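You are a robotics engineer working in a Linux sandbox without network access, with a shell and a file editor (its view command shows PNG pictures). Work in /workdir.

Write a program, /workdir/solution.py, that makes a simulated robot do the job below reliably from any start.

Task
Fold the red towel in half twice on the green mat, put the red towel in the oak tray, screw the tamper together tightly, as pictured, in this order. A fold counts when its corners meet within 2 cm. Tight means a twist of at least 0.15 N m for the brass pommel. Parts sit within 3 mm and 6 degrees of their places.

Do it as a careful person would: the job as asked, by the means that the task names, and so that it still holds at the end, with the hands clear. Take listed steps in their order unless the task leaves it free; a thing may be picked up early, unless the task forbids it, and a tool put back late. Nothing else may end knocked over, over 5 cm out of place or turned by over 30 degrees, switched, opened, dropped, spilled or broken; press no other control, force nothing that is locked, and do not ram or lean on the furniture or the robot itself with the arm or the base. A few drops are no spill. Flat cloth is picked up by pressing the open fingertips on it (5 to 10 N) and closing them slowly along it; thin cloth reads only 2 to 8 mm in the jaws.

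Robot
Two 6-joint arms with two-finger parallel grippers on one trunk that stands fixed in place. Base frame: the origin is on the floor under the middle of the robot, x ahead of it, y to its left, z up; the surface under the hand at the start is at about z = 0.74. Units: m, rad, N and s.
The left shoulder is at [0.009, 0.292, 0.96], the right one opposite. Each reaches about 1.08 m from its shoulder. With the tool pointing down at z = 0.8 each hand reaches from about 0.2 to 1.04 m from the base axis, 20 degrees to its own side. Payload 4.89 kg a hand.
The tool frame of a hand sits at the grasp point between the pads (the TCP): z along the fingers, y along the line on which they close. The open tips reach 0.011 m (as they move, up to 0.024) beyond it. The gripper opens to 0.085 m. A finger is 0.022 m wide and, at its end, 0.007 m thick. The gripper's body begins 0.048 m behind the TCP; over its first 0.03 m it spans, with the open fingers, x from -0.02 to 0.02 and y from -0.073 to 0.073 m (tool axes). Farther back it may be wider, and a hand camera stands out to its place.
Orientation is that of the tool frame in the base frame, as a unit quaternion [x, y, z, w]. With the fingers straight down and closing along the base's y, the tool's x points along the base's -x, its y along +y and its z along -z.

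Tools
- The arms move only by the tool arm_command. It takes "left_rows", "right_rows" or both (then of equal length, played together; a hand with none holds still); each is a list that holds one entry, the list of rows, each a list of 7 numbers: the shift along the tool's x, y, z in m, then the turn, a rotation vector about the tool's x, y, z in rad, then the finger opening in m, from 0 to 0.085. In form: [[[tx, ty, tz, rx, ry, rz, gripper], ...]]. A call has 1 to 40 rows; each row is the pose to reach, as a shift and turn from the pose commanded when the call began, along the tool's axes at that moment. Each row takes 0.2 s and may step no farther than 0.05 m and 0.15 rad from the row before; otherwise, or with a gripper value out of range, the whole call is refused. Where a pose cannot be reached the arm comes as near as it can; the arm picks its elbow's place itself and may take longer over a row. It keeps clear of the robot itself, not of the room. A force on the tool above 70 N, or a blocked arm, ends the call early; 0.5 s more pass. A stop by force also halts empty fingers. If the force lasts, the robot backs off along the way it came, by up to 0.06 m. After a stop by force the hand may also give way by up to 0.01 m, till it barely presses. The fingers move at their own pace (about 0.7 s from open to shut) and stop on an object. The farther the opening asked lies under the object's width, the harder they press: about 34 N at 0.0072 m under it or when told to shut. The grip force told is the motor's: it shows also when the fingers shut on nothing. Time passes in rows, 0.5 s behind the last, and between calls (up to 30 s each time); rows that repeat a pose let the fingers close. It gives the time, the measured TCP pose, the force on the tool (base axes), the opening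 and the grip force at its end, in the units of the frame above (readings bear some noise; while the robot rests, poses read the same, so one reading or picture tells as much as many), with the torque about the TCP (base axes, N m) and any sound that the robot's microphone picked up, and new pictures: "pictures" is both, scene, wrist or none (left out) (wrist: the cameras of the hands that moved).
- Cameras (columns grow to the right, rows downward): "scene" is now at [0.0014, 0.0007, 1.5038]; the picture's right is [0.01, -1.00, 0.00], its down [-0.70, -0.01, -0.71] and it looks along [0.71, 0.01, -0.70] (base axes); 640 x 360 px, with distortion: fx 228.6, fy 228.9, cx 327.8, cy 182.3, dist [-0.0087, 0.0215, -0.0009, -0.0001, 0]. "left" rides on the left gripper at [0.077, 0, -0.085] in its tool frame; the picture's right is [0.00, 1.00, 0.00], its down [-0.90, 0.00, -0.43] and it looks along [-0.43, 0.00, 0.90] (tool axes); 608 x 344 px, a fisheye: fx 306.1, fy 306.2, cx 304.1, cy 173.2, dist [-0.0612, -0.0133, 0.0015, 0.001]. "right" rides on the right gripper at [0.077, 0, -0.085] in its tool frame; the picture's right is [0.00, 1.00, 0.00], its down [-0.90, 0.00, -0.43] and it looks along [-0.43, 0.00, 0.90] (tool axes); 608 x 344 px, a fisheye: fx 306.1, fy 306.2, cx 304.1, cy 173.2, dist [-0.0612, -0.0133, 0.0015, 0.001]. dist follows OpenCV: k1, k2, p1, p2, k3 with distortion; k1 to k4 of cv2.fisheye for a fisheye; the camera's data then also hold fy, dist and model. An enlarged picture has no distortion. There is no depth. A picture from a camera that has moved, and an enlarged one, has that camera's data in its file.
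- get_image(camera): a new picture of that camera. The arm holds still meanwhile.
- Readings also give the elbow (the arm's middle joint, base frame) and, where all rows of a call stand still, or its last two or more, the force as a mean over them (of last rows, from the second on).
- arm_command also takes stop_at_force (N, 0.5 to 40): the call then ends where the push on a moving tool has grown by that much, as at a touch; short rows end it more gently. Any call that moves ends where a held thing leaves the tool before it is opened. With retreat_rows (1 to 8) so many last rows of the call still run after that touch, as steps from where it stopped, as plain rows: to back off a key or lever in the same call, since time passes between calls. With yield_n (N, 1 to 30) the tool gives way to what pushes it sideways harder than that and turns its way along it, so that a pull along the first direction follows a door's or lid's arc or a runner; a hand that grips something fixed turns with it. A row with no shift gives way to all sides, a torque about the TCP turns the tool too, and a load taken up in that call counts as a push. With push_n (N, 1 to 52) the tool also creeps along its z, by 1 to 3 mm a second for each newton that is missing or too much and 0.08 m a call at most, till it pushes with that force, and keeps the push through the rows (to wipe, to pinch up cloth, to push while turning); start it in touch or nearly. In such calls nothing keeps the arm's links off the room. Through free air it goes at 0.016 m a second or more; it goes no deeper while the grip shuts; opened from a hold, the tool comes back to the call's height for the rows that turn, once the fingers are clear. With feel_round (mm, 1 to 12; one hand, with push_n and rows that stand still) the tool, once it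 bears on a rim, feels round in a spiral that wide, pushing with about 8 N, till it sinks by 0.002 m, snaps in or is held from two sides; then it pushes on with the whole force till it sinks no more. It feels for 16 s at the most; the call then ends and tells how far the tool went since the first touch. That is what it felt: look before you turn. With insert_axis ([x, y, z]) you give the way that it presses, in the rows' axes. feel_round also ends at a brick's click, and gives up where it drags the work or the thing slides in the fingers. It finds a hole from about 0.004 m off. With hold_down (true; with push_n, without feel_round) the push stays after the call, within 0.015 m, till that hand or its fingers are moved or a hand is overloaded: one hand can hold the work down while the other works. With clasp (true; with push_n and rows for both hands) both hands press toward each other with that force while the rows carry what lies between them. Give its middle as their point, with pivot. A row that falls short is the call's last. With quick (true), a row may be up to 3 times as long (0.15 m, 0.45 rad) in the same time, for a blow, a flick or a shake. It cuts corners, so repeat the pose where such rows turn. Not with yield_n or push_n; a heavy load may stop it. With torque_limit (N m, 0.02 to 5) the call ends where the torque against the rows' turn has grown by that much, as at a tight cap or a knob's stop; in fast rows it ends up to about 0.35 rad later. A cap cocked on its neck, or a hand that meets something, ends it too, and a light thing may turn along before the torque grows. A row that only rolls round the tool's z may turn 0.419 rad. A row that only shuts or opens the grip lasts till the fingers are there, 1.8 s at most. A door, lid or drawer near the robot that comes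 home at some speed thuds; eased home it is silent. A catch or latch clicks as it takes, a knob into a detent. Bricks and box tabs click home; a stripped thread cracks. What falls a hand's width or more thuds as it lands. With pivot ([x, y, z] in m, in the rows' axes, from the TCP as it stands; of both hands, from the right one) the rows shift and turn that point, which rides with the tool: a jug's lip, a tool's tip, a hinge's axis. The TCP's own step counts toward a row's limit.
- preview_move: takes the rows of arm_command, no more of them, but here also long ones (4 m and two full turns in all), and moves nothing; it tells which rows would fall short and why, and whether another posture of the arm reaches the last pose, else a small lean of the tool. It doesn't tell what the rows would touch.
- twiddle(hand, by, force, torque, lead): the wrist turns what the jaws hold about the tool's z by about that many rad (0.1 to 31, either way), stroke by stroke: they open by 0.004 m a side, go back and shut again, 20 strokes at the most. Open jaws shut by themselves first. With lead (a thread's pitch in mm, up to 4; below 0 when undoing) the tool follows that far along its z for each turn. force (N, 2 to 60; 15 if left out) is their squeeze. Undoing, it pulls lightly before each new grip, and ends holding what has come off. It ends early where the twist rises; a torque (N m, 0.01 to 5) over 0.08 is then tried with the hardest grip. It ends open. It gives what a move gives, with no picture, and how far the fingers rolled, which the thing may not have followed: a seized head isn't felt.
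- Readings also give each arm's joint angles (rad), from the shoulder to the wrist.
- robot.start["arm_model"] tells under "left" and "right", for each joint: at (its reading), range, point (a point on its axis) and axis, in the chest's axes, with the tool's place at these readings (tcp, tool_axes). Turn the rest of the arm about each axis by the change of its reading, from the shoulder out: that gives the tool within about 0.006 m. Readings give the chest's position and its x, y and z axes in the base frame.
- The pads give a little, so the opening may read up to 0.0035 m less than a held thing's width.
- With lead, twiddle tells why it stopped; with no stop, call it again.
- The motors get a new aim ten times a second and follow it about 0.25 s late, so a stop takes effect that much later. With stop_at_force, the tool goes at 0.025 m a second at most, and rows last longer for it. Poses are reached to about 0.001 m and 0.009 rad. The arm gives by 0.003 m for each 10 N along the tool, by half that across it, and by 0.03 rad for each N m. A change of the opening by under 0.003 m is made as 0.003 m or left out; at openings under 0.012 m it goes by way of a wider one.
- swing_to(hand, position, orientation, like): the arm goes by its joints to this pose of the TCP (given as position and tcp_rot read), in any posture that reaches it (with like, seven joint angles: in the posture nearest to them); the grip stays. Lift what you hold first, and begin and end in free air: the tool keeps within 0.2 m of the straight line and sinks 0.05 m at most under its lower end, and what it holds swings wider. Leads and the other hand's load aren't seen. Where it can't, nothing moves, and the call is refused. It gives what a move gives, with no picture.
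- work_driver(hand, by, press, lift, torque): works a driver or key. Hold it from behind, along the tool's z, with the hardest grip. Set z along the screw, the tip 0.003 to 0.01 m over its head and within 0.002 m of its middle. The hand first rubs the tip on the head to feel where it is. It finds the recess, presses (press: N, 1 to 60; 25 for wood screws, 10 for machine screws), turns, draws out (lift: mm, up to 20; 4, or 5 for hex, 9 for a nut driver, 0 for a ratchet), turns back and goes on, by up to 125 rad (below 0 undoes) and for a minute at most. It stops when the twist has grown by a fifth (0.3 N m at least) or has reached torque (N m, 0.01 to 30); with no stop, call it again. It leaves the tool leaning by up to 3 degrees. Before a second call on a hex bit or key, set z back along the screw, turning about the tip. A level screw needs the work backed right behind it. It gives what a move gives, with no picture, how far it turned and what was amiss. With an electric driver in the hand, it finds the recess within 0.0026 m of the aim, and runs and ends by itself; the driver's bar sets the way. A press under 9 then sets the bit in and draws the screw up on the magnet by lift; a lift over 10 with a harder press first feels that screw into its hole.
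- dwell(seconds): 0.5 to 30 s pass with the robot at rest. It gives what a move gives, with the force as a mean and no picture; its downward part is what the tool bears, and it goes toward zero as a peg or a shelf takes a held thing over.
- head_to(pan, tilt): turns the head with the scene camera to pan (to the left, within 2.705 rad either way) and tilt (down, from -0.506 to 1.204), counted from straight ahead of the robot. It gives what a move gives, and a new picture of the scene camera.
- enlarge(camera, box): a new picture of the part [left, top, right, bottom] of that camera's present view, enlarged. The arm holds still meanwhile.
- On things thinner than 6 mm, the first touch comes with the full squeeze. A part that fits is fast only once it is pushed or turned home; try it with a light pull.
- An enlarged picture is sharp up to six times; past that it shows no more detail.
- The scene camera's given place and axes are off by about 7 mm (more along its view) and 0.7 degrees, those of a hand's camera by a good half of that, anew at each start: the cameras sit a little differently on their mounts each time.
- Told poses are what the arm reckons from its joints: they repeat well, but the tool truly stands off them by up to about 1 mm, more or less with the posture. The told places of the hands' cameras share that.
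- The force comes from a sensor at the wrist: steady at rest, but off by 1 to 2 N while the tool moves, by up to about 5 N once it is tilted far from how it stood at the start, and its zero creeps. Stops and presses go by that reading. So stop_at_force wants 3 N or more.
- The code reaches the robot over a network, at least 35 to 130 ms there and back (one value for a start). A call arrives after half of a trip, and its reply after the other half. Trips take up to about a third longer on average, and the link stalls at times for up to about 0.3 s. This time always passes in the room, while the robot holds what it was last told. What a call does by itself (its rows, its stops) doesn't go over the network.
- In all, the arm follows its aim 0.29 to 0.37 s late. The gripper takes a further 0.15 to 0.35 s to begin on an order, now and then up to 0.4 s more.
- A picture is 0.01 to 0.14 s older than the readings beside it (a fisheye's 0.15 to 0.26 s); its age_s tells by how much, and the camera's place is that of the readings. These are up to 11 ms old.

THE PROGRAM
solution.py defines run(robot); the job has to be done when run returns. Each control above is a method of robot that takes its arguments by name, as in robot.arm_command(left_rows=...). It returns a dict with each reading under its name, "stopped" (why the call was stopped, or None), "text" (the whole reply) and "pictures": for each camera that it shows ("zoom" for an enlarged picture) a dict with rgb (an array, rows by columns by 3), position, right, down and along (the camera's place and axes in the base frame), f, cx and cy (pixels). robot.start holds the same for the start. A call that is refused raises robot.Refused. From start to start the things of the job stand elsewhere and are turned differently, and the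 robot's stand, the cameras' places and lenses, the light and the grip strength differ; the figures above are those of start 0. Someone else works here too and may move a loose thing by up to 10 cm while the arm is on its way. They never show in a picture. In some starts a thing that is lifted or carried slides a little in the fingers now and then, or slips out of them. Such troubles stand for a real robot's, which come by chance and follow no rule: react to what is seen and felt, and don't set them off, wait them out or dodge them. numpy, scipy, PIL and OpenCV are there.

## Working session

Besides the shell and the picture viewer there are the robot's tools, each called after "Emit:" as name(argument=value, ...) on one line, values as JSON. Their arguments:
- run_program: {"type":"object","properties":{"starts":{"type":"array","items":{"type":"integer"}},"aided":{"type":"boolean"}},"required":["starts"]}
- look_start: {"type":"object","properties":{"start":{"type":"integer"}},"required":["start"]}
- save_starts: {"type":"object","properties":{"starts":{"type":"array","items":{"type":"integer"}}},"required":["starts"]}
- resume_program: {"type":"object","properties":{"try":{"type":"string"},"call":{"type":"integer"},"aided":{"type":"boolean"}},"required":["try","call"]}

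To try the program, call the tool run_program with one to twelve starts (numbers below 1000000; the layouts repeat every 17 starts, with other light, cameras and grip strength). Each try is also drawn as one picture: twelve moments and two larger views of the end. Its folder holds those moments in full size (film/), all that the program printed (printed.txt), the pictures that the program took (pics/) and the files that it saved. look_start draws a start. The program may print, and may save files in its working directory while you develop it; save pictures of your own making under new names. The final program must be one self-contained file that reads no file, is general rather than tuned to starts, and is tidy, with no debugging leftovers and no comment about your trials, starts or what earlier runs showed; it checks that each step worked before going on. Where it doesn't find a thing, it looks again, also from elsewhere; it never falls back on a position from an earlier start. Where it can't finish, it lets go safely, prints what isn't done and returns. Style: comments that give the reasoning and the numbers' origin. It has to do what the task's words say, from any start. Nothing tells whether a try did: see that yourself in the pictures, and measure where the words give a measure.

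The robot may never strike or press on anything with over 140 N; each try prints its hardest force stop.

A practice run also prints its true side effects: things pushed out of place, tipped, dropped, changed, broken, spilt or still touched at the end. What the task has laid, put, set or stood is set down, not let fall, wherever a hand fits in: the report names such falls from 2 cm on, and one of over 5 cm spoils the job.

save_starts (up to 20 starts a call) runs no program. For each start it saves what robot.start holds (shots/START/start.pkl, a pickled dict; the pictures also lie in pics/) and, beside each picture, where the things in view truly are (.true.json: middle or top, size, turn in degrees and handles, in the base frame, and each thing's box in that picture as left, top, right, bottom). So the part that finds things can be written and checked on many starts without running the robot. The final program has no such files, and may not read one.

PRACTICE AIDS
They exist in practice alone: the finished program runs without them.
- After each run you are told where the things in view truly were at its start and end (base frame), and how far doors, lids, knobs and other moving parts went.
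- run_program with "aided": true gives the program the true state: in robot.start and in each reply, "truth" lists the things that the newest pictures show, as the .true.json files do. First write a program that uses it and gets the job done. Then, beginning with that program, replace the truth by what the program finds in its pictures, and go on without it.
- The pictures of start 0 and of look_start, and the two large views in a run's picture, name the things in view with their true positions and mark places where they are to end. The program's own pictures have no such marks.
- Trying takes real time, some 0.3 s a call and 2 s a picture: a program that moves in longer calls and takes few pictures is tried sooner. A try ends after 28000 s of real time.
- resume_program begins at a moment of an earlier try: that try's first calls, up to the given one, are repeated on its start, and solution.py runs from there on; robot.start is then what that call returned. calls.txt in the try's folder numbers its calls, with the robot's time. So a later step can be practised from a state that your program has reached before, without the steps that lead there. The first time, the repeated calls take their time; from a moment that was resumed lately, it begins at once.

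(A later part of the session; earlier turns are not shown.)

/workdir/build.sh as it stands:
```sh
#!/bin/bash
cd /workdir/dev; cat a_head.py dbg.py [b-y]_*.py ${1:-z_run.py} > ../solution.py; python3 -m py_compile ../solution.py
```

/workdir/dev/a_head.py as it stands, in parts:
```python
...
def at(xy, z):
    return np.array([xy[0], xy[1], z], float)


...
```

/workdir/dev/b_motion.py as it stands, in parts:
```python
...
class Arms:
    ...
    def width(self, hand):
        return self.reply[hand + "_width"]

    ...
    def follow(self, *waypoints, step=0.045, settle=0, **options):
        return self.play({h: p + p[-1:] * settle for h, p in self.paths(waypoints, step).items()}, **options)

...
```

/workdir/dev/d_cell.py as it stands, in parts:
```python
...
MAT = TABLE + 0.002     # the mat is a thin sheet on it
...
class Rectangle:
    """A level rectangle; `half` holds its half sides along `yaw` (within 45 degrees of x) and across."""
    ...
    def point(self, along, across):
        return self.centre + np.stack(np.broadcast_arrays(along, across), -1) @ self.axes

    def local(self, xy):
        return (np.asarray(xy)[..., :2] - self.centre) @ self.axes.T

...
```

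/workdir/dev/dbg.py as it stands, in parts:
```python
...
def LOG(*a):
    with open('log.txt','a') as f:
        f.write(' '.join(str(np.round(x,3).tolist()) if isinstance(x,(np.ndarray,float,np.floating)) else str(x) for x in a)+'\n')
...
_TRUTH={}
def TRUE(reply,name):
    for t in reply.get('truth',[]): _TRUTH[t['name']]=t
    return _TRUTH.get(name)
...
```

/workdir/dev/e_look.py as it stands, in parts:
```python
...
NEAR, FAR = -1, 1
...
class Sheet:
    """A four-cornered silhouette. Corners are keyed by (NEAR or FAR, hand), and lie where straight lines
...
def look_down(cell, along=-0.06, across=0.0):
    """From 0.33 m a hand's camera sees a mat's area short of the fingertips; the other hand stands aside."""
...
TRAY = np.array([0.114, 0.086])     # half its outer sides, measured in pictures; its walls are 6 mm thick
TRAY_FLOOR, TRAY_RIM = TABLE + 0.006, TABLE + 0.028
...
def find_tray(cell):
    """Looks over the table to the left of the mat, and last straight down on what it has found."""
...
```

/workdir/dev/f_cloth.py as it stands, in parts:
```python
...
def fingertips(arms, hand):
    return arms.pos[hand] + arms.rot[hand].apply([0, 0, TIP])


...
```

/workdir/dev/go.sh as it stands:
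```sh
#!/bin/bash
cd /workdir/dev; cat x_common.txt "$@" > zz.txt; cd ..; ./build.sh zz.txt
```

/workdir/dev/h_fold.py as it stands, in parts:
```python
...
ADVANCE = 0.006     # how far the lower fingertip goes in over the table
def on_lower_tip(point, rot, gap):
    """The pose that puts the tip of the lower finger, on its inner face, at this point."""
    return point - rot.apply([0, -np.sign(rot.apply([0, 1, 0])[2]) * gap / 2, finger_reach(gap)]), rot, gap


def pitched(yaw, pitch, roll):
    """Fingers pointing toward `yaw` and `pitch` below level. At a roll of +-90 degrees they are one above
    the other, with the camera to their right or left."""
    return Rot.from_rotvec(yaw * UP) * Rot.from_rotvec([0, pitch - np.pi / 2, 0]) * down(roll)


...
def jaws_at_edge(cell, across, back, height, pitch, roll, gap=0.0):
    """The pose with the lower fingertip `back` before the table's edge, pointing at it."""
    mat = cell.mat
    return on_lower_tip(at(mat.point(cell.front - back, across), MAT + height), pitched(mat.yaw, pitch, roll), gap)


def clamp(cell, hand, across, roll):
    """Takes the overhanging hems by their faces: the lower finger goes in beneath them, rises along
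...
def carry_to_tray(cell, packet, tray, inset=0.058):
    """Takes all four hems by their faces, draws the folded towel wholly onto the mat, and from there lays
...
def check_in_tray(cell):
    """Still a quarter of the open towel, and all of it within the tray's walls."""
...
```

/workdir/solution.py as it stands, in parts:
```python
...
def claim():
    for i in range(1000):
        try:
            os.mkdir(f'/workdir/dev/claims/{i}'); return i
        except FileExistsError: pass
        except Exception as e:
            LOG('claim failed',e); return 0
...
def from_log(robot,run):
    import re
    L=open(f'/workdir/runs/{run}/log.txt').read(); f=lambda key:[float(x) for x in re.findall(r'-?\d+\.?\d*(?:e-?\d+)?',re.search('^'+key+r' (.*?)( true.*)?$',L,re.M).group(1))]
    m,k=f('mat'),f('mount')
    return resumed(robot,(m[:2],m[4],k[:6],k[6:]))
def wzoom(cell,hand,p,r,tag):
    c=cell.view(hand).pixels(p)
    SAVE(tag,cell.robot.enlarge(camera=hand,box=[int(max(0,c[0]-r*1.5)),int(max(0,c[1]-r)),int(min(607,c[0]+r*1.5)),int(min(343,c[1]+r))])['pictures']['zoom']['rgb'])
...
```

```bash
cd /workdir; sed -n '/ridges/,$p' runs/069_start148/log.txt | cut -c1-190; ls runs/069_start148
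```

```text
  ridges [(0.01, 0.0), (0.01, 0.0)]
[175s] pinched [[852,132,747],[848,-186,753],[607,-186,753],[615,127,754]] 0.92 [237,241,318,313,401,390] w 2.7 2.7 
  free True
[181s] taut [[592,86,805],[619,90,802],[623,-148,803],[608,-142,809]] 0.07 [229,238,27,17,236,232] w 2.7 2.7 STOP stopped in row 4 (right hand): the force on the tool changed by as much as w
[186s] on mat [[626,90,754],[622,95,743],[621,-149,743],[630,-145,756]] 0.48 [235,244,13,16,239,240] w 2.7 2.7 
  lengths [0.166, 0.166]
[193s] laid [[552,88,743],[557,89,729],[562,-153,728],[562,-147,754]] 0.47 [235,242,15,27,242,237] w 2.7 2.7 
[199s] look [[552,88,742],[557,89,729],[562,-153,728],[562,-147,754]] 0.5 [236,242,14,27,242,237] w 85.0 40.2 
  sheet 0.509 box [182, 255] 0.03 d [177, 179] w [252, 252] [549, 95] 9 [554, -156] 13 [726, 100] 1 [733, -151] 1
  pitch 0.45
[209s] clamped [[552,87,743],[556,88,729],[555,-146,749],[571,-146,761]] 0.5 [234,235,15,20,233,237] w 85.0 2.3 
  far -3.112 0.0
[222s] pinched [[561,82,746],[561,86,734],[562,-147,752],[572,-143,764]] 0.48 [226,234,13,16,229,231] w 2.7 2.3 
  twist 0.2
  free True
[229s] over [[561,87,748],[561,87,734],[562,89,765],[561,75,749]] 0.24 [12,31,14,21,17,19] w 2.7 2.3 
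[230s] open [[561,87,747],[561,87,734],[576,91,767],[561,84,760]] 0.24 [13,36,13,18,25,26] w 21.5 22.2 
[233s] free [[560,88,743],[561,88,733],[565,90,755],[557,85,741]] 0.25 [5,22,10,17,13,9] w 21.5 22.2 
[247s] ironed [[560,88,743],[561,88,733],[562,87,754],[557,86,741]] 0.26 [4,21,10,14,11,9] w 65.5 22.2 
[250s] look [[560,88,743],[561,88,733],[562,87,754],[557,86,741]] 0.26 [4,21,10,14,11,9] w 85.0 40.6 
  sheet 0.253 box [190, 128] 0.06 d [186, 177] w [122, 127] [549, 87] 7 [553, -34] 9 [735, 103] 10 [730, -23] 1
  top layer [-0.196, 5.85]
  tray 0.8840000033378601 [0.724, 0.303] -0.859 true [0.725, 0.304, 0.746] -92.0
  pitch 0.45
[264s] clamped [[559,88,747],[560,82,735],[561,88,759],[556,85,746]] 0.26 [4,25,13,14,12,12] w 3.9 40.6 
[265s] raised [[557,86,756],[558,78,744],[559,88,769],[554,83,757]] 0.26 [4,27,14,14,13,14] w 3.9 40.6 
[273s] laid [[624,84,758],[641,34,743],[635,88,770],[624,85,759]] 0.24 [1,61,55,16,17,56] w 3.9 40.6 
[275s] open [[622,82,753],[642,34,743],[632,87,764],[623,82,754]] 0.24 [1,58,53,14,16,53] w 25.4 40.6 
[277s] shut [[623,87,758],[642,34,743],[634,88,768],[622,86,759]] 0.24 [2,60,58,15,15,58] w 3.9 40.6 
[282s] over tray [[780,350,980],[774,330,961],[798,355,990],[786,351,988]] 0.09 [10,45,28,13,21,36] w 3.9 40.6 
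  tray 0.6430000066757202 [0.724, 0.301] -0.859 true [0.725, 0.304, 0.746] -92.0
[287s] laid [[630,354,760],[651,301,747],[643,357,773],[631,353,762]] 0.24 [2,62,58,17,19,58] w 3.9 40.6 
[288s] open [[629,352,757],[652,301,747],[641,357,770],[631,352,759]] 0.25 [3,62,57,16,18,56] w 25.0 40.6 
[291s] free [[625,351,747],[650,299,747],[633,356,762],[628,351,749]] 0.25 [4,61,58,15,18,56] w 25.0 40.6 
  tray 0.8859999775886536 [0.724, 0.303] -1.719 true [0.725, 0.304, 0.746] -92.0
[294s] look [[625,351,747],[650,299,747],[633,356,762],[628,351,749]] 0.25 [4,61,58,15,18,56] w 85.0 40.6 
  sheet 0.222 box [179, 114] 0.01 d [172, 172] w [107, 108] [620, 350] 3 [623, 242] 1 [792, 355] 1 [795, 246] 1
  top layer [5.175, 15.211]
  room 0.016 0.792 0.0
[306s] ironed [[626,357,748],[657,295,747],[633,355,760],[628,358,749]] 0.26 [2,66,69,12,14,69] w 65.1 40.6 
  tray 0.875 [0.724, 0.305] -0.859 true [0.725, 0.304, 0.746] -92.0
[308s] look [[626,357,748],[657,295,747],[633,355,760],[628,358,749]] 0.26 [2,66,69,12,14,69] w 85.0 40.6 
  sheet 0.224 box [180, 115] -0.01 d [171, 175] w [111, 107] [621, 352] 1 [620, 241] 3 [793, 354] 1 [796, 246] 1
  top layer [1.528, 12.132]
[308s] END [[626,357,748],[657,295,747],[633,355,760],[628,358,749]] 0.26 [2,66,69,12,14,69] w 85.0 40.6 
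DONE
calls.txt
d001_top.jpg
d002_sheet.jpg
d003_top.jpg
d004_sheet.jpg
d005_top.jpg
d006_sheet.jpg
d007_top.jpg
d008_sheet.jpg
d009_top.jpg
d010_top.jpg
d011_hem.jpg
d012_top.jpg
d013_top.jpg
d014_w.jpg
d015_tray.jpg
d016_tray.jpg
d017_tray.jpg
d018_top.jpg
d019_w.jpg
d020_tray.jpg
d021_top.jpg
d022_w.jpg
film
film.png
k001.png
k001.txt
k003.png
k003.txt
k005.png
k005.txt
k007.png
k007.txt
k009.png
k009.txt
k010.png
k010.txt
k012.png
k012.txt
k013.png
k013.txt
k018.png
k018.txt
k021.png
k021.txt
log.txt
pics
printed.txt
solution.py
```

```bash
cd /workdir; for r in $(ls runs | cut -c1-3 | sort -u | tail -22); do d=$(ls -d runs/${r}_* | head -1); echo $r $(ls -d runs/${r}_* | wc -l) $(grep -o 'def carry_to_tray.*' $d/solution.py) $(grep -o 'OVERHANG = [^#]*' $d/solution.py); done; python3 dev/stages.py runs/06[0-4]_* 2>&1 | tail -50
```

```text
048 1 def carry_to_tray(cell, packet, tray): OVERHANG = 0.02
049 1 def carry_to_tray(cell, packet, tray): OVERHANG = 0.02
050 1 OVERHANG = 0.02
051 1 def carry_to_tray(cell, packet, tray, off=0.0): OVERHANG = 0.02
052 1 def carry_to_tray(cell, packet, tray, off=0.0): OVERHANG = 0.02
053 1 def carry_to_tray(cell, packet, tray, off=0.0): OVERHANG = 0.02
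054 1 def carry_to_tray(cell, packet, tray, off=0.0): OVERHANG = 0.009
055 1 def carry_to_tray(cell, packet, tray, inset=0.045): OVERHANG = 0.009
056 1 def carry_to_tray(cell, packet, tray, inset=0.06): OVERHANG = 0.009
057 1 def carry_to_tray(cell, packet, tray, inset=0.04): OVERHANG = 0.014
058 1 def carry_to_tray(cell, packet, tray, inset=0.04): OVERHANG = 0.014
059 1 def carry_to_tray(cell, packet, tray, inset=0.04): OVERHANG = 0.014
060 8 def carry_to_tray(cell, packet, tray, inset=0.04): OVERHANG = 0.014
061 6 def carry_to_tray(cell, packet, tray, inset=0.04): OVERHANG = np.array([0.019, 0.014])
062 1 def carry_to_tray(cell, packet, tray, inset=0.04): OVERHANG = np.array([0.019, 0.014])
063 8 def carry_to_tray(cell, packet, tray, inset=0.04): OVERHANG = np.array([0.019, 0.014])
064 8 def carry_to_tray(cell, packet, tray, inset=0.04): OVERHANG = np.array([0.024, 0.019])
065 8 def carry_to_tray(cell, packet, tray, inset=0.04): OVERHANG = np.array([0.024, 0.019])
066 12 def carry_to_tray(cell, packet, tray, inset=0.058): OVERHANG = np.array([0.024, 0.019])
067 12 def carry_to_tray(cell, packet, tray, inset=0.058): OVERHANG = np.array([0.024, 0.019])
068 1 def carry_to_tray(cell, packet, tray, inset=0.058): OVERHANG = np.array([0.024, 0.019])
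069 12 def carry_to_tray(cell, packet, tray, inset=0.058): OVERHANG = np.array([0.024, 0.019])
060_start109    3, -4 |   3,  2 |   6,  0 |   0, -6 |  -1, -7 |  -2, -9 |  -2, -6 |   7,  1 |   6,  0 |   5, -3 |  -2, -7 |  -2, -7
060_start114    1, -7 |   0,  3 |   2, -2 | -14, -1 |   1,  1 |   2,  1 |   2,  1
061_start1      5, -4 |   5,  5 |   8,  1 |  -1, -9 |  -4,-12 |  -5,-13 |  -3,-13 |  -1,-12 |  -1,-12 |   0,-12 |  -1,-13 |  -1,-13
061_start114    1,-10 |   3,  6 |   6,  6 |  -1,-15 |  -4,-17 |  -5,-18 |  -5,-16 |  -2,-17 |   0,-16 |   0,-17 |   1,-16 |   1,-16
061_start2      5,-11 |   2,  5 |   0,  6 |   1,-10 |  -1,-10 |   0,-11 |   3,-11 |   6,-10 |   6, -9 |   6,-10 |   4,-11 |   4,-11
061_start8      7, -8 |   5, -1 |   1,  4 |   2, -5 |   1, -6 |   1, -7 |   6, -8 |  10,  5 |   9,  6 |   8, -8 |   4, -7 |   4, -7
063_start0     11, -7 |   3,  7 |   1,  4 |   5,  0 |   1, -5 |  -2, -7 |  -1, -4
063_start10     6, -7 |   7,  9 |   2, -1 |  15, -3 |   2,-13 |   2,-13 |   5, -8 |  11,-10 |  10, -8 |  11, -8 |   7,-14 |   7,-14
063_start11     8, -6 |   6,  3 |   0,  5 |   9, -3 |   6, -1 |   6, -1 |   7, -3 |   9, -4 |   7, -5 |   7, -5 |   6, -3 |   6, -3
063_start6      7, -9 |   4,  3 |   3,  3 |  -1,  6 |   2,  4 |   1,  4 |  -1,  4 |   1,  6 |   0,  5 |   4,  5 |  -5,  4
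064_start0      6, -6 |   6,  3 |   6,  3 |   2, -1 |   1, -3 |   0, -6 |   0, -3 |  -1, -4 |   0, -4 |   0, -4 |  -3, -5 |  -3, -5
064_start11     5, -6 |   4,  2 |   3,  2 |   5, -2 |   6,  4 |   5,  4 |   5,  6 |  13, 14 |  11, 16 |   9,  7 |   4,  9
064_start11     3, -6 |   4,  4 |   6,  0 |   3, -1 |   2, -1 |  -1, -1 |  -1, -2 |   4, -2 |   2, -3 |   2, -3 |   3, -2 |   3, -2
064_start3      3, -1 |   2,  3 |   1, -2 |   6,  1 |   6,  1 |   5,  0 |   6, -1 |  10, -3 |   6, -2 |   9, -3 |   3, -2 |   3, -2
064_start6      7, -8 |   7,  1 |   2, -1 |  11, 12 |  12, 12 |   4, 11 |   5,  8 |   8, 10 |   8,  7 |   8,  7 |  10,  9 |  10,  9
064_start7      5, -7 |   1,  7 |   6,  3 |  -1, -3 |  -4, -3 |  -3, -3 |  -1, -5 |   4, -4 |   2, -5 |   1, -5 |   1, -5 |   1, -5
              seenL   | seenR   | drag    | over1   | free1   | ironed1 | clamped1 | laid1   | shut1   | laid2   | free2   | END1   
mean            6, -7 |   4,  4 |   3,  2 |   3, -3 |   2, -4 |   1, -4 |   2, -4 |   6, -2 |   5, -2 |   5, -4 |   2, -5 |   3, -7
std             3,  2 |   2,  3 |   2,  3 |   6,  6 |   4,  7 |   3,  7 |   4,  7 |   5,  9 |   4,  8 |   4,  7 |   4,  8 |   4,  7
```

```bash
cd /workdir; python3 dev/corners.py runs/06[0-5]_* 2>&1; grep -h -E "raised|drawn out" runs/06[3-9]_*/log.txt | awk '{print $2,$(NF-1)}' | tr '\n' ';'
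```

```text
060_1    NL*b5 z0  NR b3 z0  FL b2 z14 FR*b4 z16  ld not get there
060_109  NL b4 z0  NR*b6 z0  FL*b2 z16 FR b3 z4   | f1 N 1 F 6 | 11/14 o[4,7,5,4] z[8,9,5,0] 
060_114  NL*b3 z0  NR b2 z0  FL b6 z4  FR*b4 z13  | f1 N 7 F 8 |  9/10 o[1,0,2,6] z[5,7,3,0] yers were caught
061_1    NL b4 z1  NR*b5 z0  FL*b0 z15 FR b1 z3   | f1 N 5 F14 | 17/18 o[5,6,5,11] z[3,5,11,0] 
061_114  NL b5 z0  NR*b0 z0  FL*b1 z19 FR b4 z0   | f1 N 6 F17 | 25/26 o[5,13,5,12] z[11,6,7,0] 
061_2    NL b3 z4  NR*b2 z1  FL*b3 z20 FR b3 z7   | f1 N 8 F20 | 19/28 o[2,5,1,13] z[22,21,22,0] 
061_8    NL b4 z0  NR*b0 z6  FL*b2 z19 FR b3 z8   | f1 N 2 F16 | 10/23 o[2,3,2,8] z[20,21,22,0] 
063_0    NL*b8 z0  NR b4 z0  FL b4 z7  FR*b10z1   | f1 N11 F19 | 13/18 o[6,4,6,6] z[13,11,0,0] yers were caught
063_10   NL*b8 z5  NR b5 z0  FL b5 z0  FR*b10z12  | f1 N11 F13 | 25/26 o[16,4,9,4] z[15,13,10,0] | 25/25 o[21,4,5,4] z[4,7,7,0] 
063_11   NL b5 z0  NR*b6 z13 FL*b8 z18 FR b1 z0   | f1 N 2 F15 | 10/21 o[1,7,1,5] z[15,19,15,0] | 11/19 o[1,7,0,4] z[15,15,15,0] 
063_6    NL b2 z0  NR*b6 z0  FL*b7 z3  FR b4 z2   | f1 N 7 F 9 |  8/13 o[2,5,3,2] z[12,10,0,0] | 13/17 o[5,1,4,8] z[11,10,0,0] lded in the tray
064_0    NL b4 z0  NR*b1 z0  FL*b2 z18 FR b1 z0   | f1 N 3 F13 | 14/16 o[3,9,1,5] z[13,9,4,0] | 20/20 o[3,12,3,9] z[10,4,2,0] 
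064_11   NL b3 z0  NR*b7 z0  FL*b3 z18 FR b1 z8   | f1 N 6 F15 | 11/14 o[0,3,7,0] z[14,14,10,0] | 12/12 o[4,4,7,4] z[4,6,2,0] lded in the tray
064_11   NL b2 z0  NR*b4 z18 FL*b4 z9  FR b5 z0   | f1 N 5 F 9 |  7/23 o[4,3,2,4] z[14,22,10,0] | 11/23 o[2,9,1,2] z[12,21,9,0] 
064_3    NL*b0 z0  NR b3 z3  FL b2 z5  FR*b2 z4   | f1 N11 F 7 | 11/14 o[0,8,3,0] z[10,12,5,0] |  8/ 9 o[0,5,2,0] z[6,8,5,0] 
064_6    NL*b3 z0  NR b2 z3  FL b10z0  FR*b9 z5   | f1 N 9 F11 | 14/15 o[6,4,8,6] z[8,9,2,0] | 15/17 o[7,6,9,5] z[7,9,2,0] 
064_7    NL b4 z1  NR*b3 z0  FL*b4 z7  FR b8 z1   | f1 N 5 F 8 |  6/10 o[3,3,2,2] z[6,8,2,0] |  9/16 o[1,7,1,3] z[14,14,7,0] 
065_12   NL b4 z0  NR*b10z22 FL*b9 z5  FR b6 z1   | f1 N46 F30 st fold is askew
065_12   NL b0 z4  NR*b5 z0  FL*b9 z10 FR b3 z0   | f1 N11 F15 | 11/16 o[3,2,4,6] z[12,14,2,0] | 19/33 o[6,13,3,3] z[19,29,6,0] 
065_14   NL b6 z0  NR*b8 z0  FL*b4 z16 FR b5 z1   | f1 N21 F10 | 35/35 o[3,28,3,7] z[13,6,15,0] | 34/34 o[3,30,3,6] z[6,0,7,0] 
065_15   NL b3 z0  NR*b5 z0  FL*b5 z5  FR b3 z4   | f1 N11 F11 | 14/17 o[9,4,4,6] z[11,14,5,0] | 16/16 o[10,5,6,5] z[5,8,2,0] 
065_22   NL b1 z0  NR*b5 z9  FL*b1 z10 FR b4 z9   | f1 N14 F11 | 13/23 o[2,8,1,5] z[13,19,14,0] | 14/22 o[2,10,1,3] z[9,17,9,0] 
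065_24   NL b6 z-2 NR*b4 z0  FL*b10z8  FR b5 z3   | f1 N10 F12 | 13/20 o[3,5,4,7] z[18,16,3,0] | 10/18 o[4,6,4,5] z[16,15,0,1] 
065_26   NL b5 z-2 NR*b11z3  FL*b7 z6  FR b5 z2   | f1 N11 F 9 | 22/30 o[2,14,2,7] z[27,21,5,0] | 29/34 o[2,20,2,10] z[18,17,8,0] 
065_27   NL*b7 z0  NR b3 z0  FL b1 z1  FR*b0 z6   | f1 N11 F18 | 17/17 o[5,5,6,10] z[10,7,3,0] | 16/16 o[4,4,6,10] z[15,9,4,0] 
raised 3.9;raised 4.5;raised 4.5;raised 4.1;raised 4.0;raised 4.4;raised 4.4;raised 4.0;raised 4.4;raised 4.4;raised 4.3;raised 3.6;drawn 24.8;raised 4.0;raised 4.0;raised 4.0;raised 4.0;raised 3.9;raised 4.1;raised 4.0;raised 4.1;raised 4.0;raised 3.9;raised 4.5;raised 3.9;raised 3.9;raised 4.0;raised 4.0;raised 4.0;raised 4.0;raised 3.8;drawn 24.8;raised 3.8;drawn 24.8;raised 3.5;drawn 24.8;raised 3.5;drawn 24.8;raised 3.5;drawn 24.8;raised 4.6;raised 3.9;raised 4.0;raised 4.1;raised 3.9;raised 4.0;raised 4.0;raised 3.6;drawn 24.8;raised 3.6;drawn 25.6;raised 5.6;
```

```bash
cd /workdir; cat dev/mont.py; python3 - <<'E'
import cv2,glob,numpy as np
rows=[]
for s in (148,151,138,154):
    fs=sorted(glob.glob(f'runs/069_start{s}/d*_w.jpg'))[-3:]
    rows.append(np.hstack([cv2.resize(cv2.imread(f),(400,266)) for f in fs]))
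cv2.imwrite('m.png',np.vstack(rows))
E
```

```text
import sys,cv2,numpy as np,os
def mont(files,out,cols=3,w=608):
    ims=[]
    for f in files:
        im=cv2.imread(f) if isinstance(f,str) else f
        im=cv2.resize(im,(w,int(im.shape[0]*w/im.shape[1])),interpolation=cv2.INTER_AREA if im.shape[1]>w else cv2.INTER_CUBIC)
        if isinstance(f,str): cv2.putText(im,os.path.basename(f)[:-4],(4,16),0,0.55,(0,255,255),1)
        ims.append(im)
    rows=[]
    for i in range(0,len(ims),cols):
        r=ims[i:i+cols]; h=max(x.shape[0] for x in r)
        r=[np.pad(x,((0,h-x.shape[0]),(0,0),(0,0))) for x in r]
        while len(r)<cols: r.append(r[0]*0)
        rows.append(np.hstack(r))
    cv2.imwrite(out,np.vstack(rows))
if __name__=='__main__':
    import os; mont([f for f in sys.argv[4:] if os.path.exists(f)],sys.argv[1],int(sys.argv[2]),int(sys.argv[3]))
```

View /workdir/m.png

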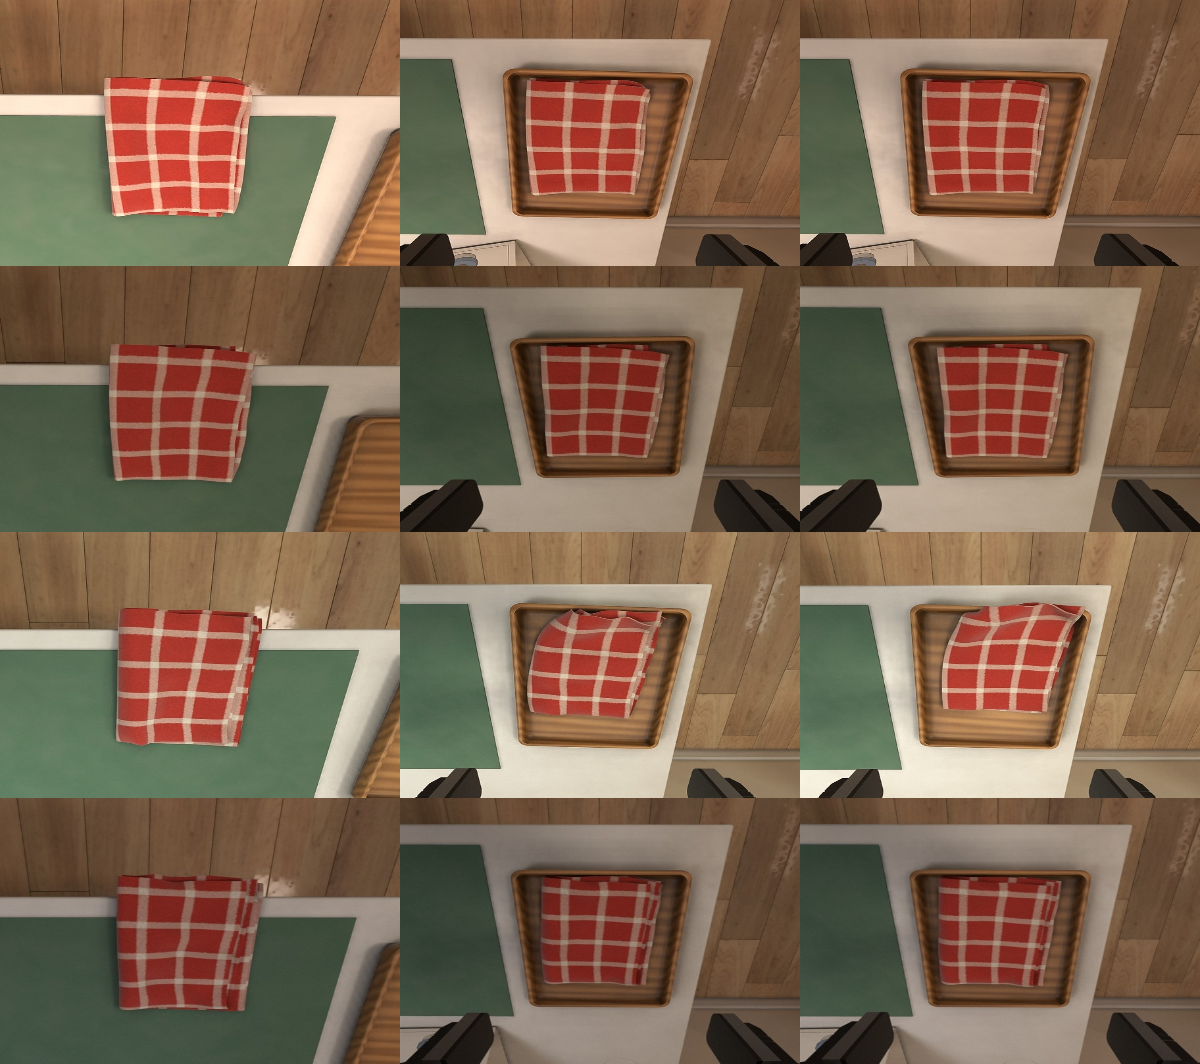

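```bash
cd /workdir; python3 - <<'E'
import cv2,glob,numpy as np,re
ims=[]
for d in sorted(glob.glob('runs/06[345]_*')):
    L=open(d+'/log.txt').read()
    fs=sorted(glob.glob(d+'/d*_w.jpg'))
    for f in fs:
        n=int(f.split('/')[-1][1:4])
        if glob.glob(f'{d}/d{n-2:03d}_tray.jpg') and not glob.glob(f'{d}/d{n-3:03d}_w.jpg'):
            im=cv2.resize(cv2.imread(f),(300,200)); cv2.putText(im,d[5:],(4,16),0,0.55,(0,255,255),1); ims.append(im)
print(len(ims))
ims+= [ims[0]*0]*(-len(ims)%4)
cv2.imwrite('m.png',np.vstack([np.hstack(ims[i:i+4]) for i in range(0,len(ims),4)]))
E
grep -E "clamped|raised|pinched|drawn" runs/069_start138/log.txt | awk '{print $1,$2,$(NF-1),$NF}' | tr '\n' ';'; echo; for d in runs/06[6-9]_*; do echo $d $(grep -E "clamped|raised" $d/log.txt | awk '{print ($(NF-1)<20)?$(NF-1):$NF}' | tr '\n' ' ') '| one:' $(grep -E "lifted" $d/log.txt | awk '{print $(NF-1),$NF}' | head -4| tr '\n' ' '); done
```

```text
16
[27s] pinched 2.8 1.8;[63s] pinched measured o;[71s] pinched 2.1 3.2;[102s] pinched 2.1 2.4;[136s] pinched 2.4 2.4;[183s] pinched 1.8 2.1;[219s] clamped 85.1 2.4;[229s] pinched measured o;[237s] pinched 1.8 2.4;[278s] clamped 3.8 40.3;[280s] raised 3.8 40.3;[285s] drawn 24.8 40.3;[294s] clamped 3.8 40.3;[295s] raised 3.8 40.3;[301s] drawn 24.8 40.3;[308s] clamped 3.5 40.3;[310s] raised 3.5 40.3;[316s] drawn 24.8 40.3;[345s] pinched 2.1 40.3;[374s] pinched 2.8 1.8;[406s] pinched 2.1 2.4;[439s] pinched 2.1 1.8;[490s] pinched 2.1 2.4;[525s] clamped 84.7 2.4;[536s] pinched 1.8 2.4;[578s] clamped 3.8 40.3;[579s] raised 3.5 40.3;[585s] drawn 24.8 40.3;[592s] clamped 3.5 40.3;[594s] raised 3.5 40.3;[600s] drawn 24.8 40.3;[607s] clamped 4.6 40.3;[609s] raised 4.6 40.3;
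runs/066_start120 2.4 4.0 4.0 | one: 2.9 2.9 1.9 2.4 2.4 2.4
runs/066_start121 2.5 4.0 4.0 | one: 2.9 1.5 2.1 3.2 2.5 1.5 2.1 2.5
runs/066_start122 2.3 3.9 3.9 | one: 2.8 2.8 1.6 3.2
runs/066_start123 2.7 4.1 4.1 | one: 2.4 2.4 3.5 2.4 1.6 3.5
runs/066_start124 2.3 4.0 4.0 | one: 2.6 2.3 1.7 2.3 2.3 2.0 1.7 2.0
runs/066_start125 2.4 4.1 4.1 | one: 2.7 2.0 1.7 2.7 2.4 1.7 1.7 2.4
runs/066_start126 | one: 2.0 4.1 2.0 2.0 1.5 2.0 3.2 1.5
runs/066_start127 2.3 4.0 4.0 | one: 2.0 3.6 1.6 1.6
runs/066_start128 | one: 2.4 2.4 2.0 1.6 2.4 2.0 2.4 2.4
runs/066_start129 | one: 2.5 2.8 9.2 1.7 3.6 2.5 2.0 8.1
runs/066_start130 | one: 2.4 2.0 1.6 2.8 2.4 2.4 2.0 1.6
runs/066_start131 2.4 3.9 3.9 | one: 3.3 3.6 1.5 2.4 2.4 2.4 2.1 2.7
runs/067_start132 2.4 4.5 4.5 | one: 2.4 3.6 1.5 2.1
runs/067_start133 2.3 3.9 3.9 | one: 2.1 2.8 2.3 1.6
runs/067_start134 | one: 2.4 3.6 2.4 1.2 2.0 2.0 2.4 1.5
runs/067_start135 | one: 2.7 3.0 1.9 1.9 2.3 1.9 2.3 2.3
runs/067_start136 2.8 3.9 3.9 | one: 2.3 3.9 2.3 3.2 2.3 2.3 1.6 2.8
runs/067_start137 | one: 2.3 2.1 2.1 2.3 2.1 2.3 2.3 2.3
runs/067_start138 | one:
runs/067_start141 2.5 4.0 4.0 | one: 3.5 2.7 1.5 2.5
runs/067_start143 2.4 4.0 4.0 | one: 2.0 3.6 1.6 9.2 2.0 1.6
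runs/067_start145 2.5 4.0 4.0 | one: 2.5 2.5 2.5 1.5 1.5 1.5 2.1 2.5
runs/067_start146 | one: 2.7 2.7 2.7 2.4 2.4 1.7 1.4 2.7
runs/067_start147 2.3 4.0 4.0 | one: 3.3 3.6 3.3 2.0 2.6 2.6 2.3 1.7
runs/068_start129 | one:
runs/069_start138 2.4 3.8 3.8 3.8 3.8 3.5 3.5 2.4 3.8 3.5 3.5 3.5 4.6 4.6 | one: 2.8 1.8 2.1 3.2 2.1 2.4 2.4 2.4
runs/069_start148 2.3 3.9 3.9 | one: 2.0 3.5 1.6 2.0 2.7 2.3 2.0 2.3
runs/069_start149 | one: 2.4 3.2 2.4 1.6 2.4 1.6 2.4 1.6
runs/069_start150 2.3 4.0 4.0 | one: 2.9 2.3 3.6 1.6 1.2 2.0 2.0 2.3
runs/069_start151 3.0 4.4 4.1 | one: 2.2 3.0 3.0 1.9 1.5 1.9
runs/069_start152 | one: 2.3 1.6 2.7 1.6 2.7 2.3 2.3 2.3
runs/069_start153 2.3 3.9 3.9 | one: 2.3 3.5 2.0 3.9 2.3 2.3 3.1 1.6
runs/069_start154 2.3 4.0 4.0 | one: 3.2 3.6 2.3 2.0 2.0 1.6
runs/069_start156 2.4 | one: 2.4 4.0 1.5 2.4 2.0 2.0 2.4 2.4
runs/069_start157 2.4 | one: 2.4 2.8 2.4 2.0 2.0 2.8 2.8 3.2
runs/069_start158 2.5 4.0 4.0 | one: 3.5 2.7 2.5 2.5
runs/069_start159 2.3 3.6 3.6 3.6 3.6 5.6 5.6 | one: 2.3 2.0 2.3 2.9 2.9 1.6 2.9 2.0
```

View /workdir/m.png

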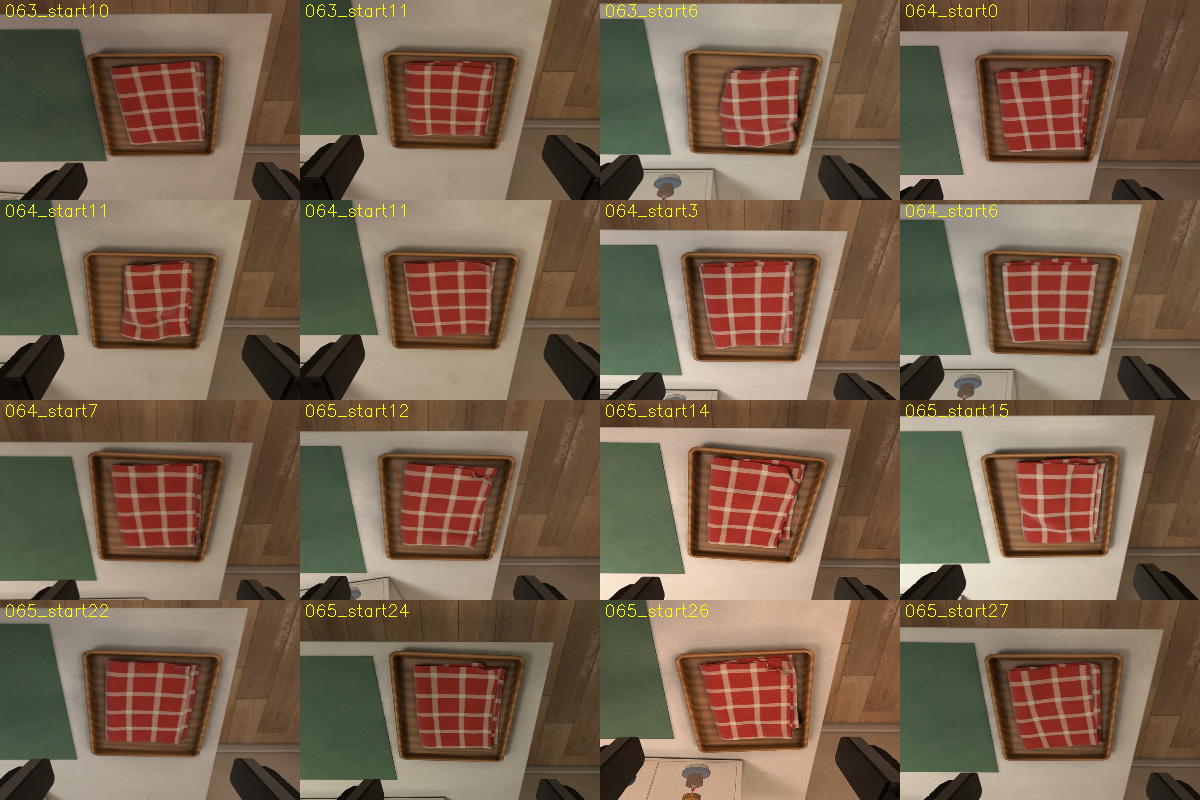

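```bash
cd /workdir; for s in 148 150 151 158 138 159; do echo == $s; t=$(grep -B3 "  pitch" runs/069_start$s/log.txt | grep -A0 "top layer" | wc -l); grep -E "look|clamped" runs/069_start$s/log.txt | grep -B1 "clamped.* 40\.[0-9] *$" | cut -c1-150 | head -3; done; sed -n 125,140p runs/069_start148/calls.txt | cut -c1-140; grep -E "^mount" runs/069_start148/log.txt; grep -n "pitch" runs/069_start138/log.txt runs/069_start159/log.txt
```

```text
== 148
[250s] look [[560,88,743],[561,88,733],[562,87,754],[557,86,741]] 0.26 [4,21,10,14,11,9] w 85.0 40.6 
[264s] clamped [[559,88,747],[560,82,735],[561,88,759],[556,85,746]] 0.26 [4,25,13,14,12,12] w 3.9 40.6 
== 150
[255s] look [[548,130,738],[555,127,725],[550,129,744],[546,123,743]] 0.27 [9,20,15,7,6,21] w 84.8 40.4 
[269s] clamped [[547,129,750],[550,119,731],[548,129,755],[547,124,755]] 0.26 [7,26,22,5,5,25] w 4.0 40.4 
== 151
== 158
[196s] look [[557,138,747],[562,140,735],[556,140,758],[555,144,751]] 0.26 [7,24,13,8,11,18] w 84.8 40.5 
[210s] clamped [[558,140,752],[562,132,736],[560,142,767],[556,146,757]] 0.26 [8,33,18,11,15,26] w 4.0 40.5 
== 138
[264s] look [[645,126,747],[652,125,749],[657,130,733],[658,133,746]] 0.26 [15,17,7,13,19,10] w 85.1 40.3 
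[278s] clamped [[646,127,759],[656,125,769],[655,128,743],[659,132,751]] 0.26 [16,26,14,10,18,20] w 3.8 40.3 
[294s] clamped [[639,128,754],[644,124,760],[651,124,734],[653,130,749]] 0.26 [15,27,9,16,24,15] w 3.8 40.3 
== 159
[390s] look [[652,128,748],[646,127,749],[649,132,740],[661,136,739]] 0.27 [15,11,6,13,9,20] w 85.2 40.4 
[404s] clamped [[654,127,768],[650,131,762],[648,132,752],[659,133,744]] 0.26 [25,10,8,14,18,20] w 3.6 40.4 
[419s] clamped [[645,127,772],[638,132,756],[640,132,746],[653,130,741]] 0.26 [32,10,18,14,27,21] w 3.6 40.4 
125 247.0 s preview_move
126 250.5 s arm_command
127 250.6 s get_image
128 250.8 s get_image
129 250.9 s enlarge
130 251.0 s preview_move
131 253.5 s arm_command
132 253.5 s get_image
133 254.4 s preview_move
134 257.7 s arm_command
135 259.9 s arm_command
136 261.4 s arm_command
137 263.9 s arm_command
138 265.4 s arm_command
139 269.4 s arm_command
140 273.3 s arm_command
mount [-8.322, -1.355, 9.501, 3.027, 1.105, -7.386] [-0.623, -1.828, -1.963, 0.57, -4.075, -7.858] [0.0, 0.0, 0.0, 2.309, -1.945, 2.36]
runs/069_start138/log.txt:61:  pitch 0.45
runs/069_start138/log.txt:76:  pitch 0.45
runs/069_start138/log.txt:80:  pitch 0.45
runs/069_start138/log.txt:84:  pitch 0.45
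runs/069_start138/log.txt:140:  pitch 0.45
runs/069_start138/log.txt:154:  pitch 0.45
runs/069_start138/log.txt:158:  pitch 0.45
runs/069_start138/log.txt:162:  pitch 0.45
runs/069_start159/log.txt:96:  pitch 0.45
runs/069_start159/log.txt:110:  pitch 0.45
runs/069_start159/log.txt:114:  pitch 0.45
runs/069_start159/log.txt:118:  pitch 0.45
```

```bash
cd /workdir/dev; cat > exp19.txt <<'E'
def which(robot,names):
    import re,ast,glob
    t=robot.start['clock']
    return min(names,key=lambda n:min(abs(float(l.split()[1])-t)+abs(int(l.split()[0])-names[n])*1000 for l in open(f'/workdir/runs/{n}/calls.txt') if l[0].isdigit()))
CASES={'069_start148':126}
def rel(arms,tag):
    C=np.array(TRUE(arms.reply,'red towel')['own_corners']); o=fingertips(arms,'left')
    LOG('   ',tag.ljust(8),*[str(np.round((C[i]-o)*1000).astype(int).tolist()).replace(' ','').ljust(14) for i in ORDER],'w',round(arms.width('left')*1000,1))
ORDER=[0,1,2,3]
def run(robot):
    global ORDER
    name=which(robot,CASES); cell=from_log(robot,name); arms,mat=cell.arms,cell.mat
    packet=Sheet(look_down(cell,-0.1)); ORDER=np.argsort(np.array(_TRUTH['red towel']['own_corners'])[:,2])
    tray=find_tray(cell)
    inset=0.058
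    across = mat.local(packet.corners[NEAR, "left"])[1] - inset
    off = across - mat.local(packet.box.centre)[1]
    low = clamp(cell, "left", across, np.pi / 2); rel(arms,'clamped')
    def hand(place, along, height, pitch, gap=0):
        floor = TRAY_FLOOR if place is tray else MAT
        return {"left": on_lower_tip(at(place.point(along, off), floor + height), pitched(place.yaw, pitch, np.pi / 2), gap)}
    spot = Rectangle(mat.point(-0.03, across - off), TRAY, mat.yaw)
    path=[{"left": jaws_at_edge(cell, across, back, height, pitch, np.pi / 2)} for back, height, pitch in ((-ADVANCE,0.022,low),(-0.02, 0.06, low), (-0.07, 0.14, 0.8))]+[hand(spot, 0.02, 0.22, 1.1), hand(spot, 0.08, 0.21, 1.1)]+[hand(spot, *pose) for pose in ((0.08, 0.16, 1.1), (0.035, 0.1, 1.0), (-0.03, 0.045, 0.9),(-0.05,0.03,0.87), (-0.072, 0.014, 0.85))]
    for k,p in enumerate(path):
        arms.follow(p,step=0.02); rel(arms,str(k))
        if k in (1,4,7,9): wzoom(cell,'left',fingertips(arms,'left')+[0,0.03,0],130,f'w{k}')
E
./go.sh exp19.txt
```

```text
(no output)
```

Emit:
resume_program(try="069_start148", call=126, aided=true)

```text
start 148: the program ran to its end; ended at 280 s after 29 calls; force stops 0; side effects: bar towel is still touched; picture: runs/070_start148/film.png
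truly, at the start (base frame, m): red towel middle [0.784, -0.039, 0.759], its own corners [[0.705, -0.056, 0.747], [0.779, -0.14, 0.748], [0.804, -0.127, 0.743], [0.795, 0.085, 0.743]], 22% lying open; green mat top [0.745, -0.045, 0.742], turned -90.0 degrees; towel tray top [0.725, 0.304, 0.746], turned -92.0 degrees; tamping disc middle [0.622, -0.355, 0.777], turned -159.0 degrees; blue levelling collar middle [1.004, -0.252, 0.745], turned -12.0 degrees; walnut tamper grip middle [0.878, -0.34, 0.758], turned -83.0 degrees; brass pommel middle [0.747, -0.323, 0.749], turned 40.0 degrees; new seal middle [0.675, -0.453, 0.745], turned -90.0 degrees; brass crown disc middle [0.655, -0.531, 0.745], turned -90.0 degrees; cracked seal middle [0.76, -0.453, 0.745], turned -90.0 degrees; knurled nut middle [0.655, -0.603, 0.748], turned -90.0 degrees; oak tray middle [0.725, 0.304, 0.754], turned -92.0 degrees
truly, at the end (base frame, m): red towel middle [0.702, 0.029, 0.752], its own corners [[0.625, 0.086, 0.758], [0.644, 0.03, 0.742], [0.637, 0.088, 0.769], [0.625, 0.086, 0.759]], 24% lying open; green mat top [0.745, -0.045, 0.742], turned -90.0 degrees; towel tray top [0.725, 0.304, 0.746], turned -92.0 degrees; tamping disc middle [0.622, -0.355, 0.777], turned -159.0 degrees; blue levelling collar middle [1.004, -0.252, 0.745], turned -12.0 degrees; walnut tamper grip middle [0.878, -0.34, 0.758], turned -83.0 degrees; brass pommel middle [0.747, -0.323, 0.749], turned 40.0 degrees; new seal middle [0.675, -0.453, 0.745], turned -90.0 degrees; cracked seal middle [0.76, -0.453, 0.745], turned -90.0 degrees; brass crown disc middle [0.655, -0.531, 0.745], turned -90.0 degrees; oak tray middle [0.725, 0.304, 0.754], turned -92.0 degrees; knurled nut middle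 [0.655, -0.603, 0.748], turned -90.0 degrees; leaflet middle [1.055, 0.032, 0.873], turned -75.0 degrees; yellow tray middle [0.72, -0.71, 0.751], turned -90.0 degrees; leaflet middle [1.009, -0.62, 0.873], turned -90.0 degrees
```

```bash
cd /workdir; cat runs/070_start148/log.txt | cut -c1-150; python3 dev/mont.py m.png 2 500 runs/070_start148/d*_w?.jpg
```

```text
[252s] look [[560,88,743],[561,88,733],[562,87,754],[557,86,741]] 0.26 [4,21,10,14,11,9] w 85.0 40.6 
  sheet 0.253 box [188, 129] 0.03 d [186, 175] w [120, 126] [549, 87] 7 [554, -32] 7 [735, 103] 11 [730, -23] 0
  tray 0.8859999775886536 [0.725, 0.303] -1.719 true [0.725, 0.304, 0.746] -92.0
  pitch 0.45
[265s] clamped [[559,88,747],[559,82,735],[563,87,760],[556,84,747]] 0.26 [5,26,13,15,14,13] w 3.9 40.6 
    clamped  [-16,53,-14]   [-19,55,-2]    [-16,59,-2]    [-12,58,11]    w 3.9
    0        [-17,49,-22]   [-20,54,-6]    [-17,57,-7]    [-14,58,6]     w 3.9
    1        [-23,30,-34]   [-24,51,-6]    [-18,56,-8]    [-16,58,3]     w 3.9
    2        [-35,18,-25]   [-20,55,7]     [-20,56,1]     [-9,59,12]     w 3.9
    3        [-38,32,-12]   [-17,54,10]    [-15,55,7]     [-5,58,12]     w 3.9
    4        [-37,33,-12]   [-16,55,11]    [-15,56,7]     [-3,58,13]     w 3.9
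    5        [-37,37,-10]   [-15,56,11]    [-14,56,8]     [-2,58,13]     w 3.9
    6        [-38,35,-12]   [-17,55,11]    [-14,56,7]     [-3,58,13]     w 3.9
    7        [-41,14,-20]   [-27,48,-5]    [-25,50,-8]    [-4,59,12]     w 3.9
    8        [-22,-1,-26]   [-17,57,3]     [-24,51,-8]    [-5,59,13]     w 3.9
    9        [1,1,-14]      [-18,57,3]     [-18,57,2]     [-6,59,13]     w 3.9
```

View /workdir/m.png

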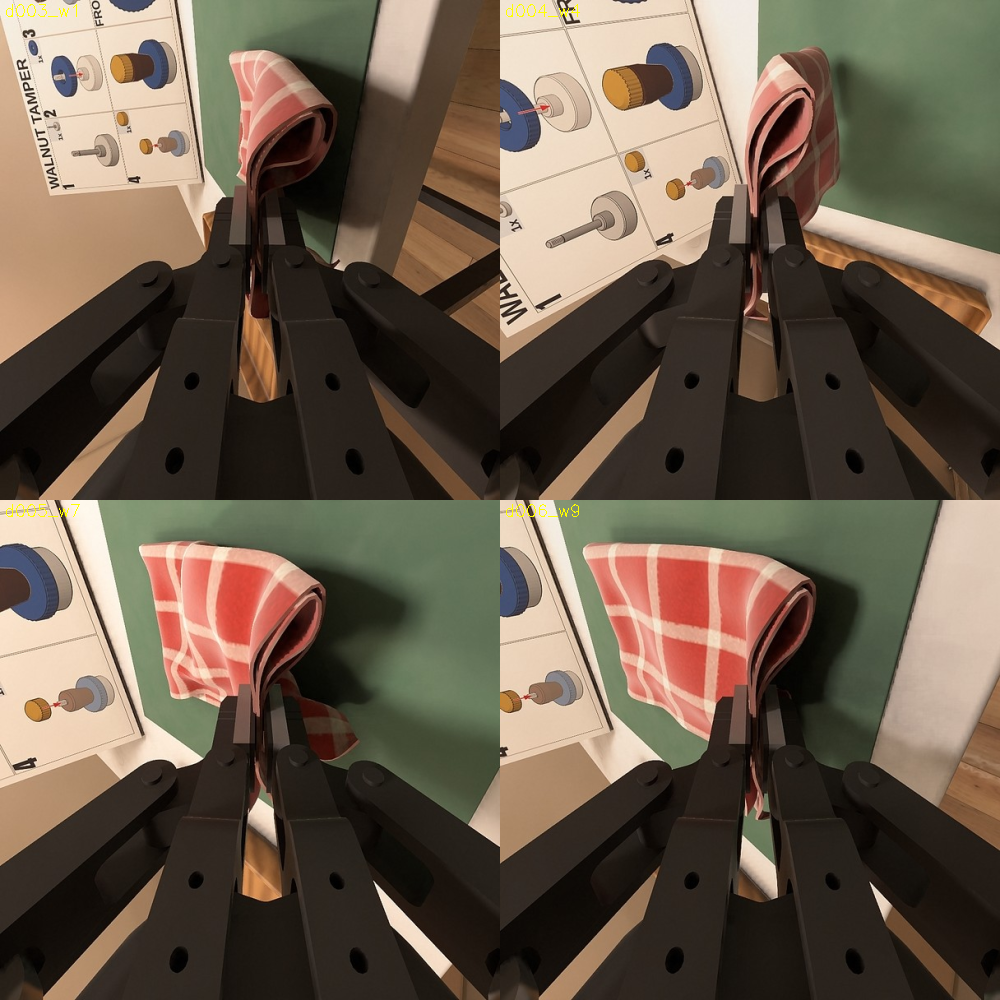

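```bash
cd /workdir; for r in 069_start150 063_start6 064_start11 069_start158 067_start147; do t=$(grep -E "look|clamped" runs/$r/log.txt | grep -B1 "clamped.* 40\.[0-9] *$" | head -1 | sed 's/\[\([0-9]*\)s.*/\1/'); echo $r $t; awk -v t=$t '$2>t-1.2 && $2<t+1.2' runs/$r/calls.txt | head -4; done
cd dev; cat > exp19.txt <<'E'
def which(robot,names):
    t=robot.start['clock']
    return min(names,key=lambda n:min(abs(float(l.split()[1])-t)+abs(int(l.split()[0])-names[n])*1000 for l in open(f'/workdir/runs/{n}/calls.txt') if l[0].isdigit()))
CASES=eval(open('/workdir/dev/cases.txt').read())
def run(robot):
    name=which(robot,CASES); cell=from_log(robot,name); arms,mat=cell.arms,cell.mat
    variants=eval(open('/workdir/dev/variants.txt').read()); VAR.update(variants[claim()%len(variants)]); LOG('VAR',name,VAR)
    packet=Sheet(look_down(cell,-0.1))
    try:
        carry_to_tray(cell,packet,find_tray(cell),VAR['inset']); check_in_tray(cell)
    except Mishap as m: LOG('MISHAP',m)
E
cat > carry.py <<'E'
import sys,re,ast,numpy as np,itertools
for d in sys.argv[1:]:
    L=open(d+'/log.txt').read().split('\n'); out=[]; order=None
    for l in L:
        if l.startswith('VAR'): out.append(l[4:])
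        elif l.startswith('MISHAP'): out.append(l)
        elif m:=re.match(r'\[\d+s\] (look|laid|free|raised) (\[\[.*?\]\])',l):
            C=np.array(ast.literal_eval(m[2])); order=np.argsort(C[:,2]) if order is None else order
            out.append(m[1][:2]+' '+(l.split()[-2] if m[1]=='raised' else ','.join(str(int(x)) for x in np.linalg.norm(C[order,:2]-np.median(C[:,:2],0),axis=1))))
        elif m:=re.match(r'\s+sheet \S+ box \[.*?\] (\S+) d (\[.*?\]) w (\[.*?\])',l): out.append(' '.join(m.groups()))
    print(d[5:8],' | '.join(out))
E
./go.sh exp19.txt
```

```text
069_start150 255
126 255.4 s arm_command
127 255.5 s get_image
128 255.6 s get_image
129 255.7 s enlarge
063_start6 239
122 239.1 s arm_command
123 239.2 s get_image
124 239.4 s get_image
125 239.5 s enlarge
064_start11 252
126 251.6 s arm_command
127 251.7 s get_image
128 251.8 s get_image
129 251.9 s enlarge
069_start158 196
92 195.6 s arm_command
93 195.7 s get_image
94 195.9 s get_image
95 196.0 s enlarge
067_start147 520
274 520.4 s arm_command
275 520.5 s get_image
276 520.7 s get_image
277 520.9 s enlarge
```

```bash
cd /workdir/dev; echo "{'069_start148':126,'069_start150':126,'063_start6':122,'064_start11':126,'069_start158':92}" > cases.txt; echo "[{'inset':0.048},{'inset':0.04}]" > variants.txt; rm -rf claims/*
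```

```text
(no output)
```

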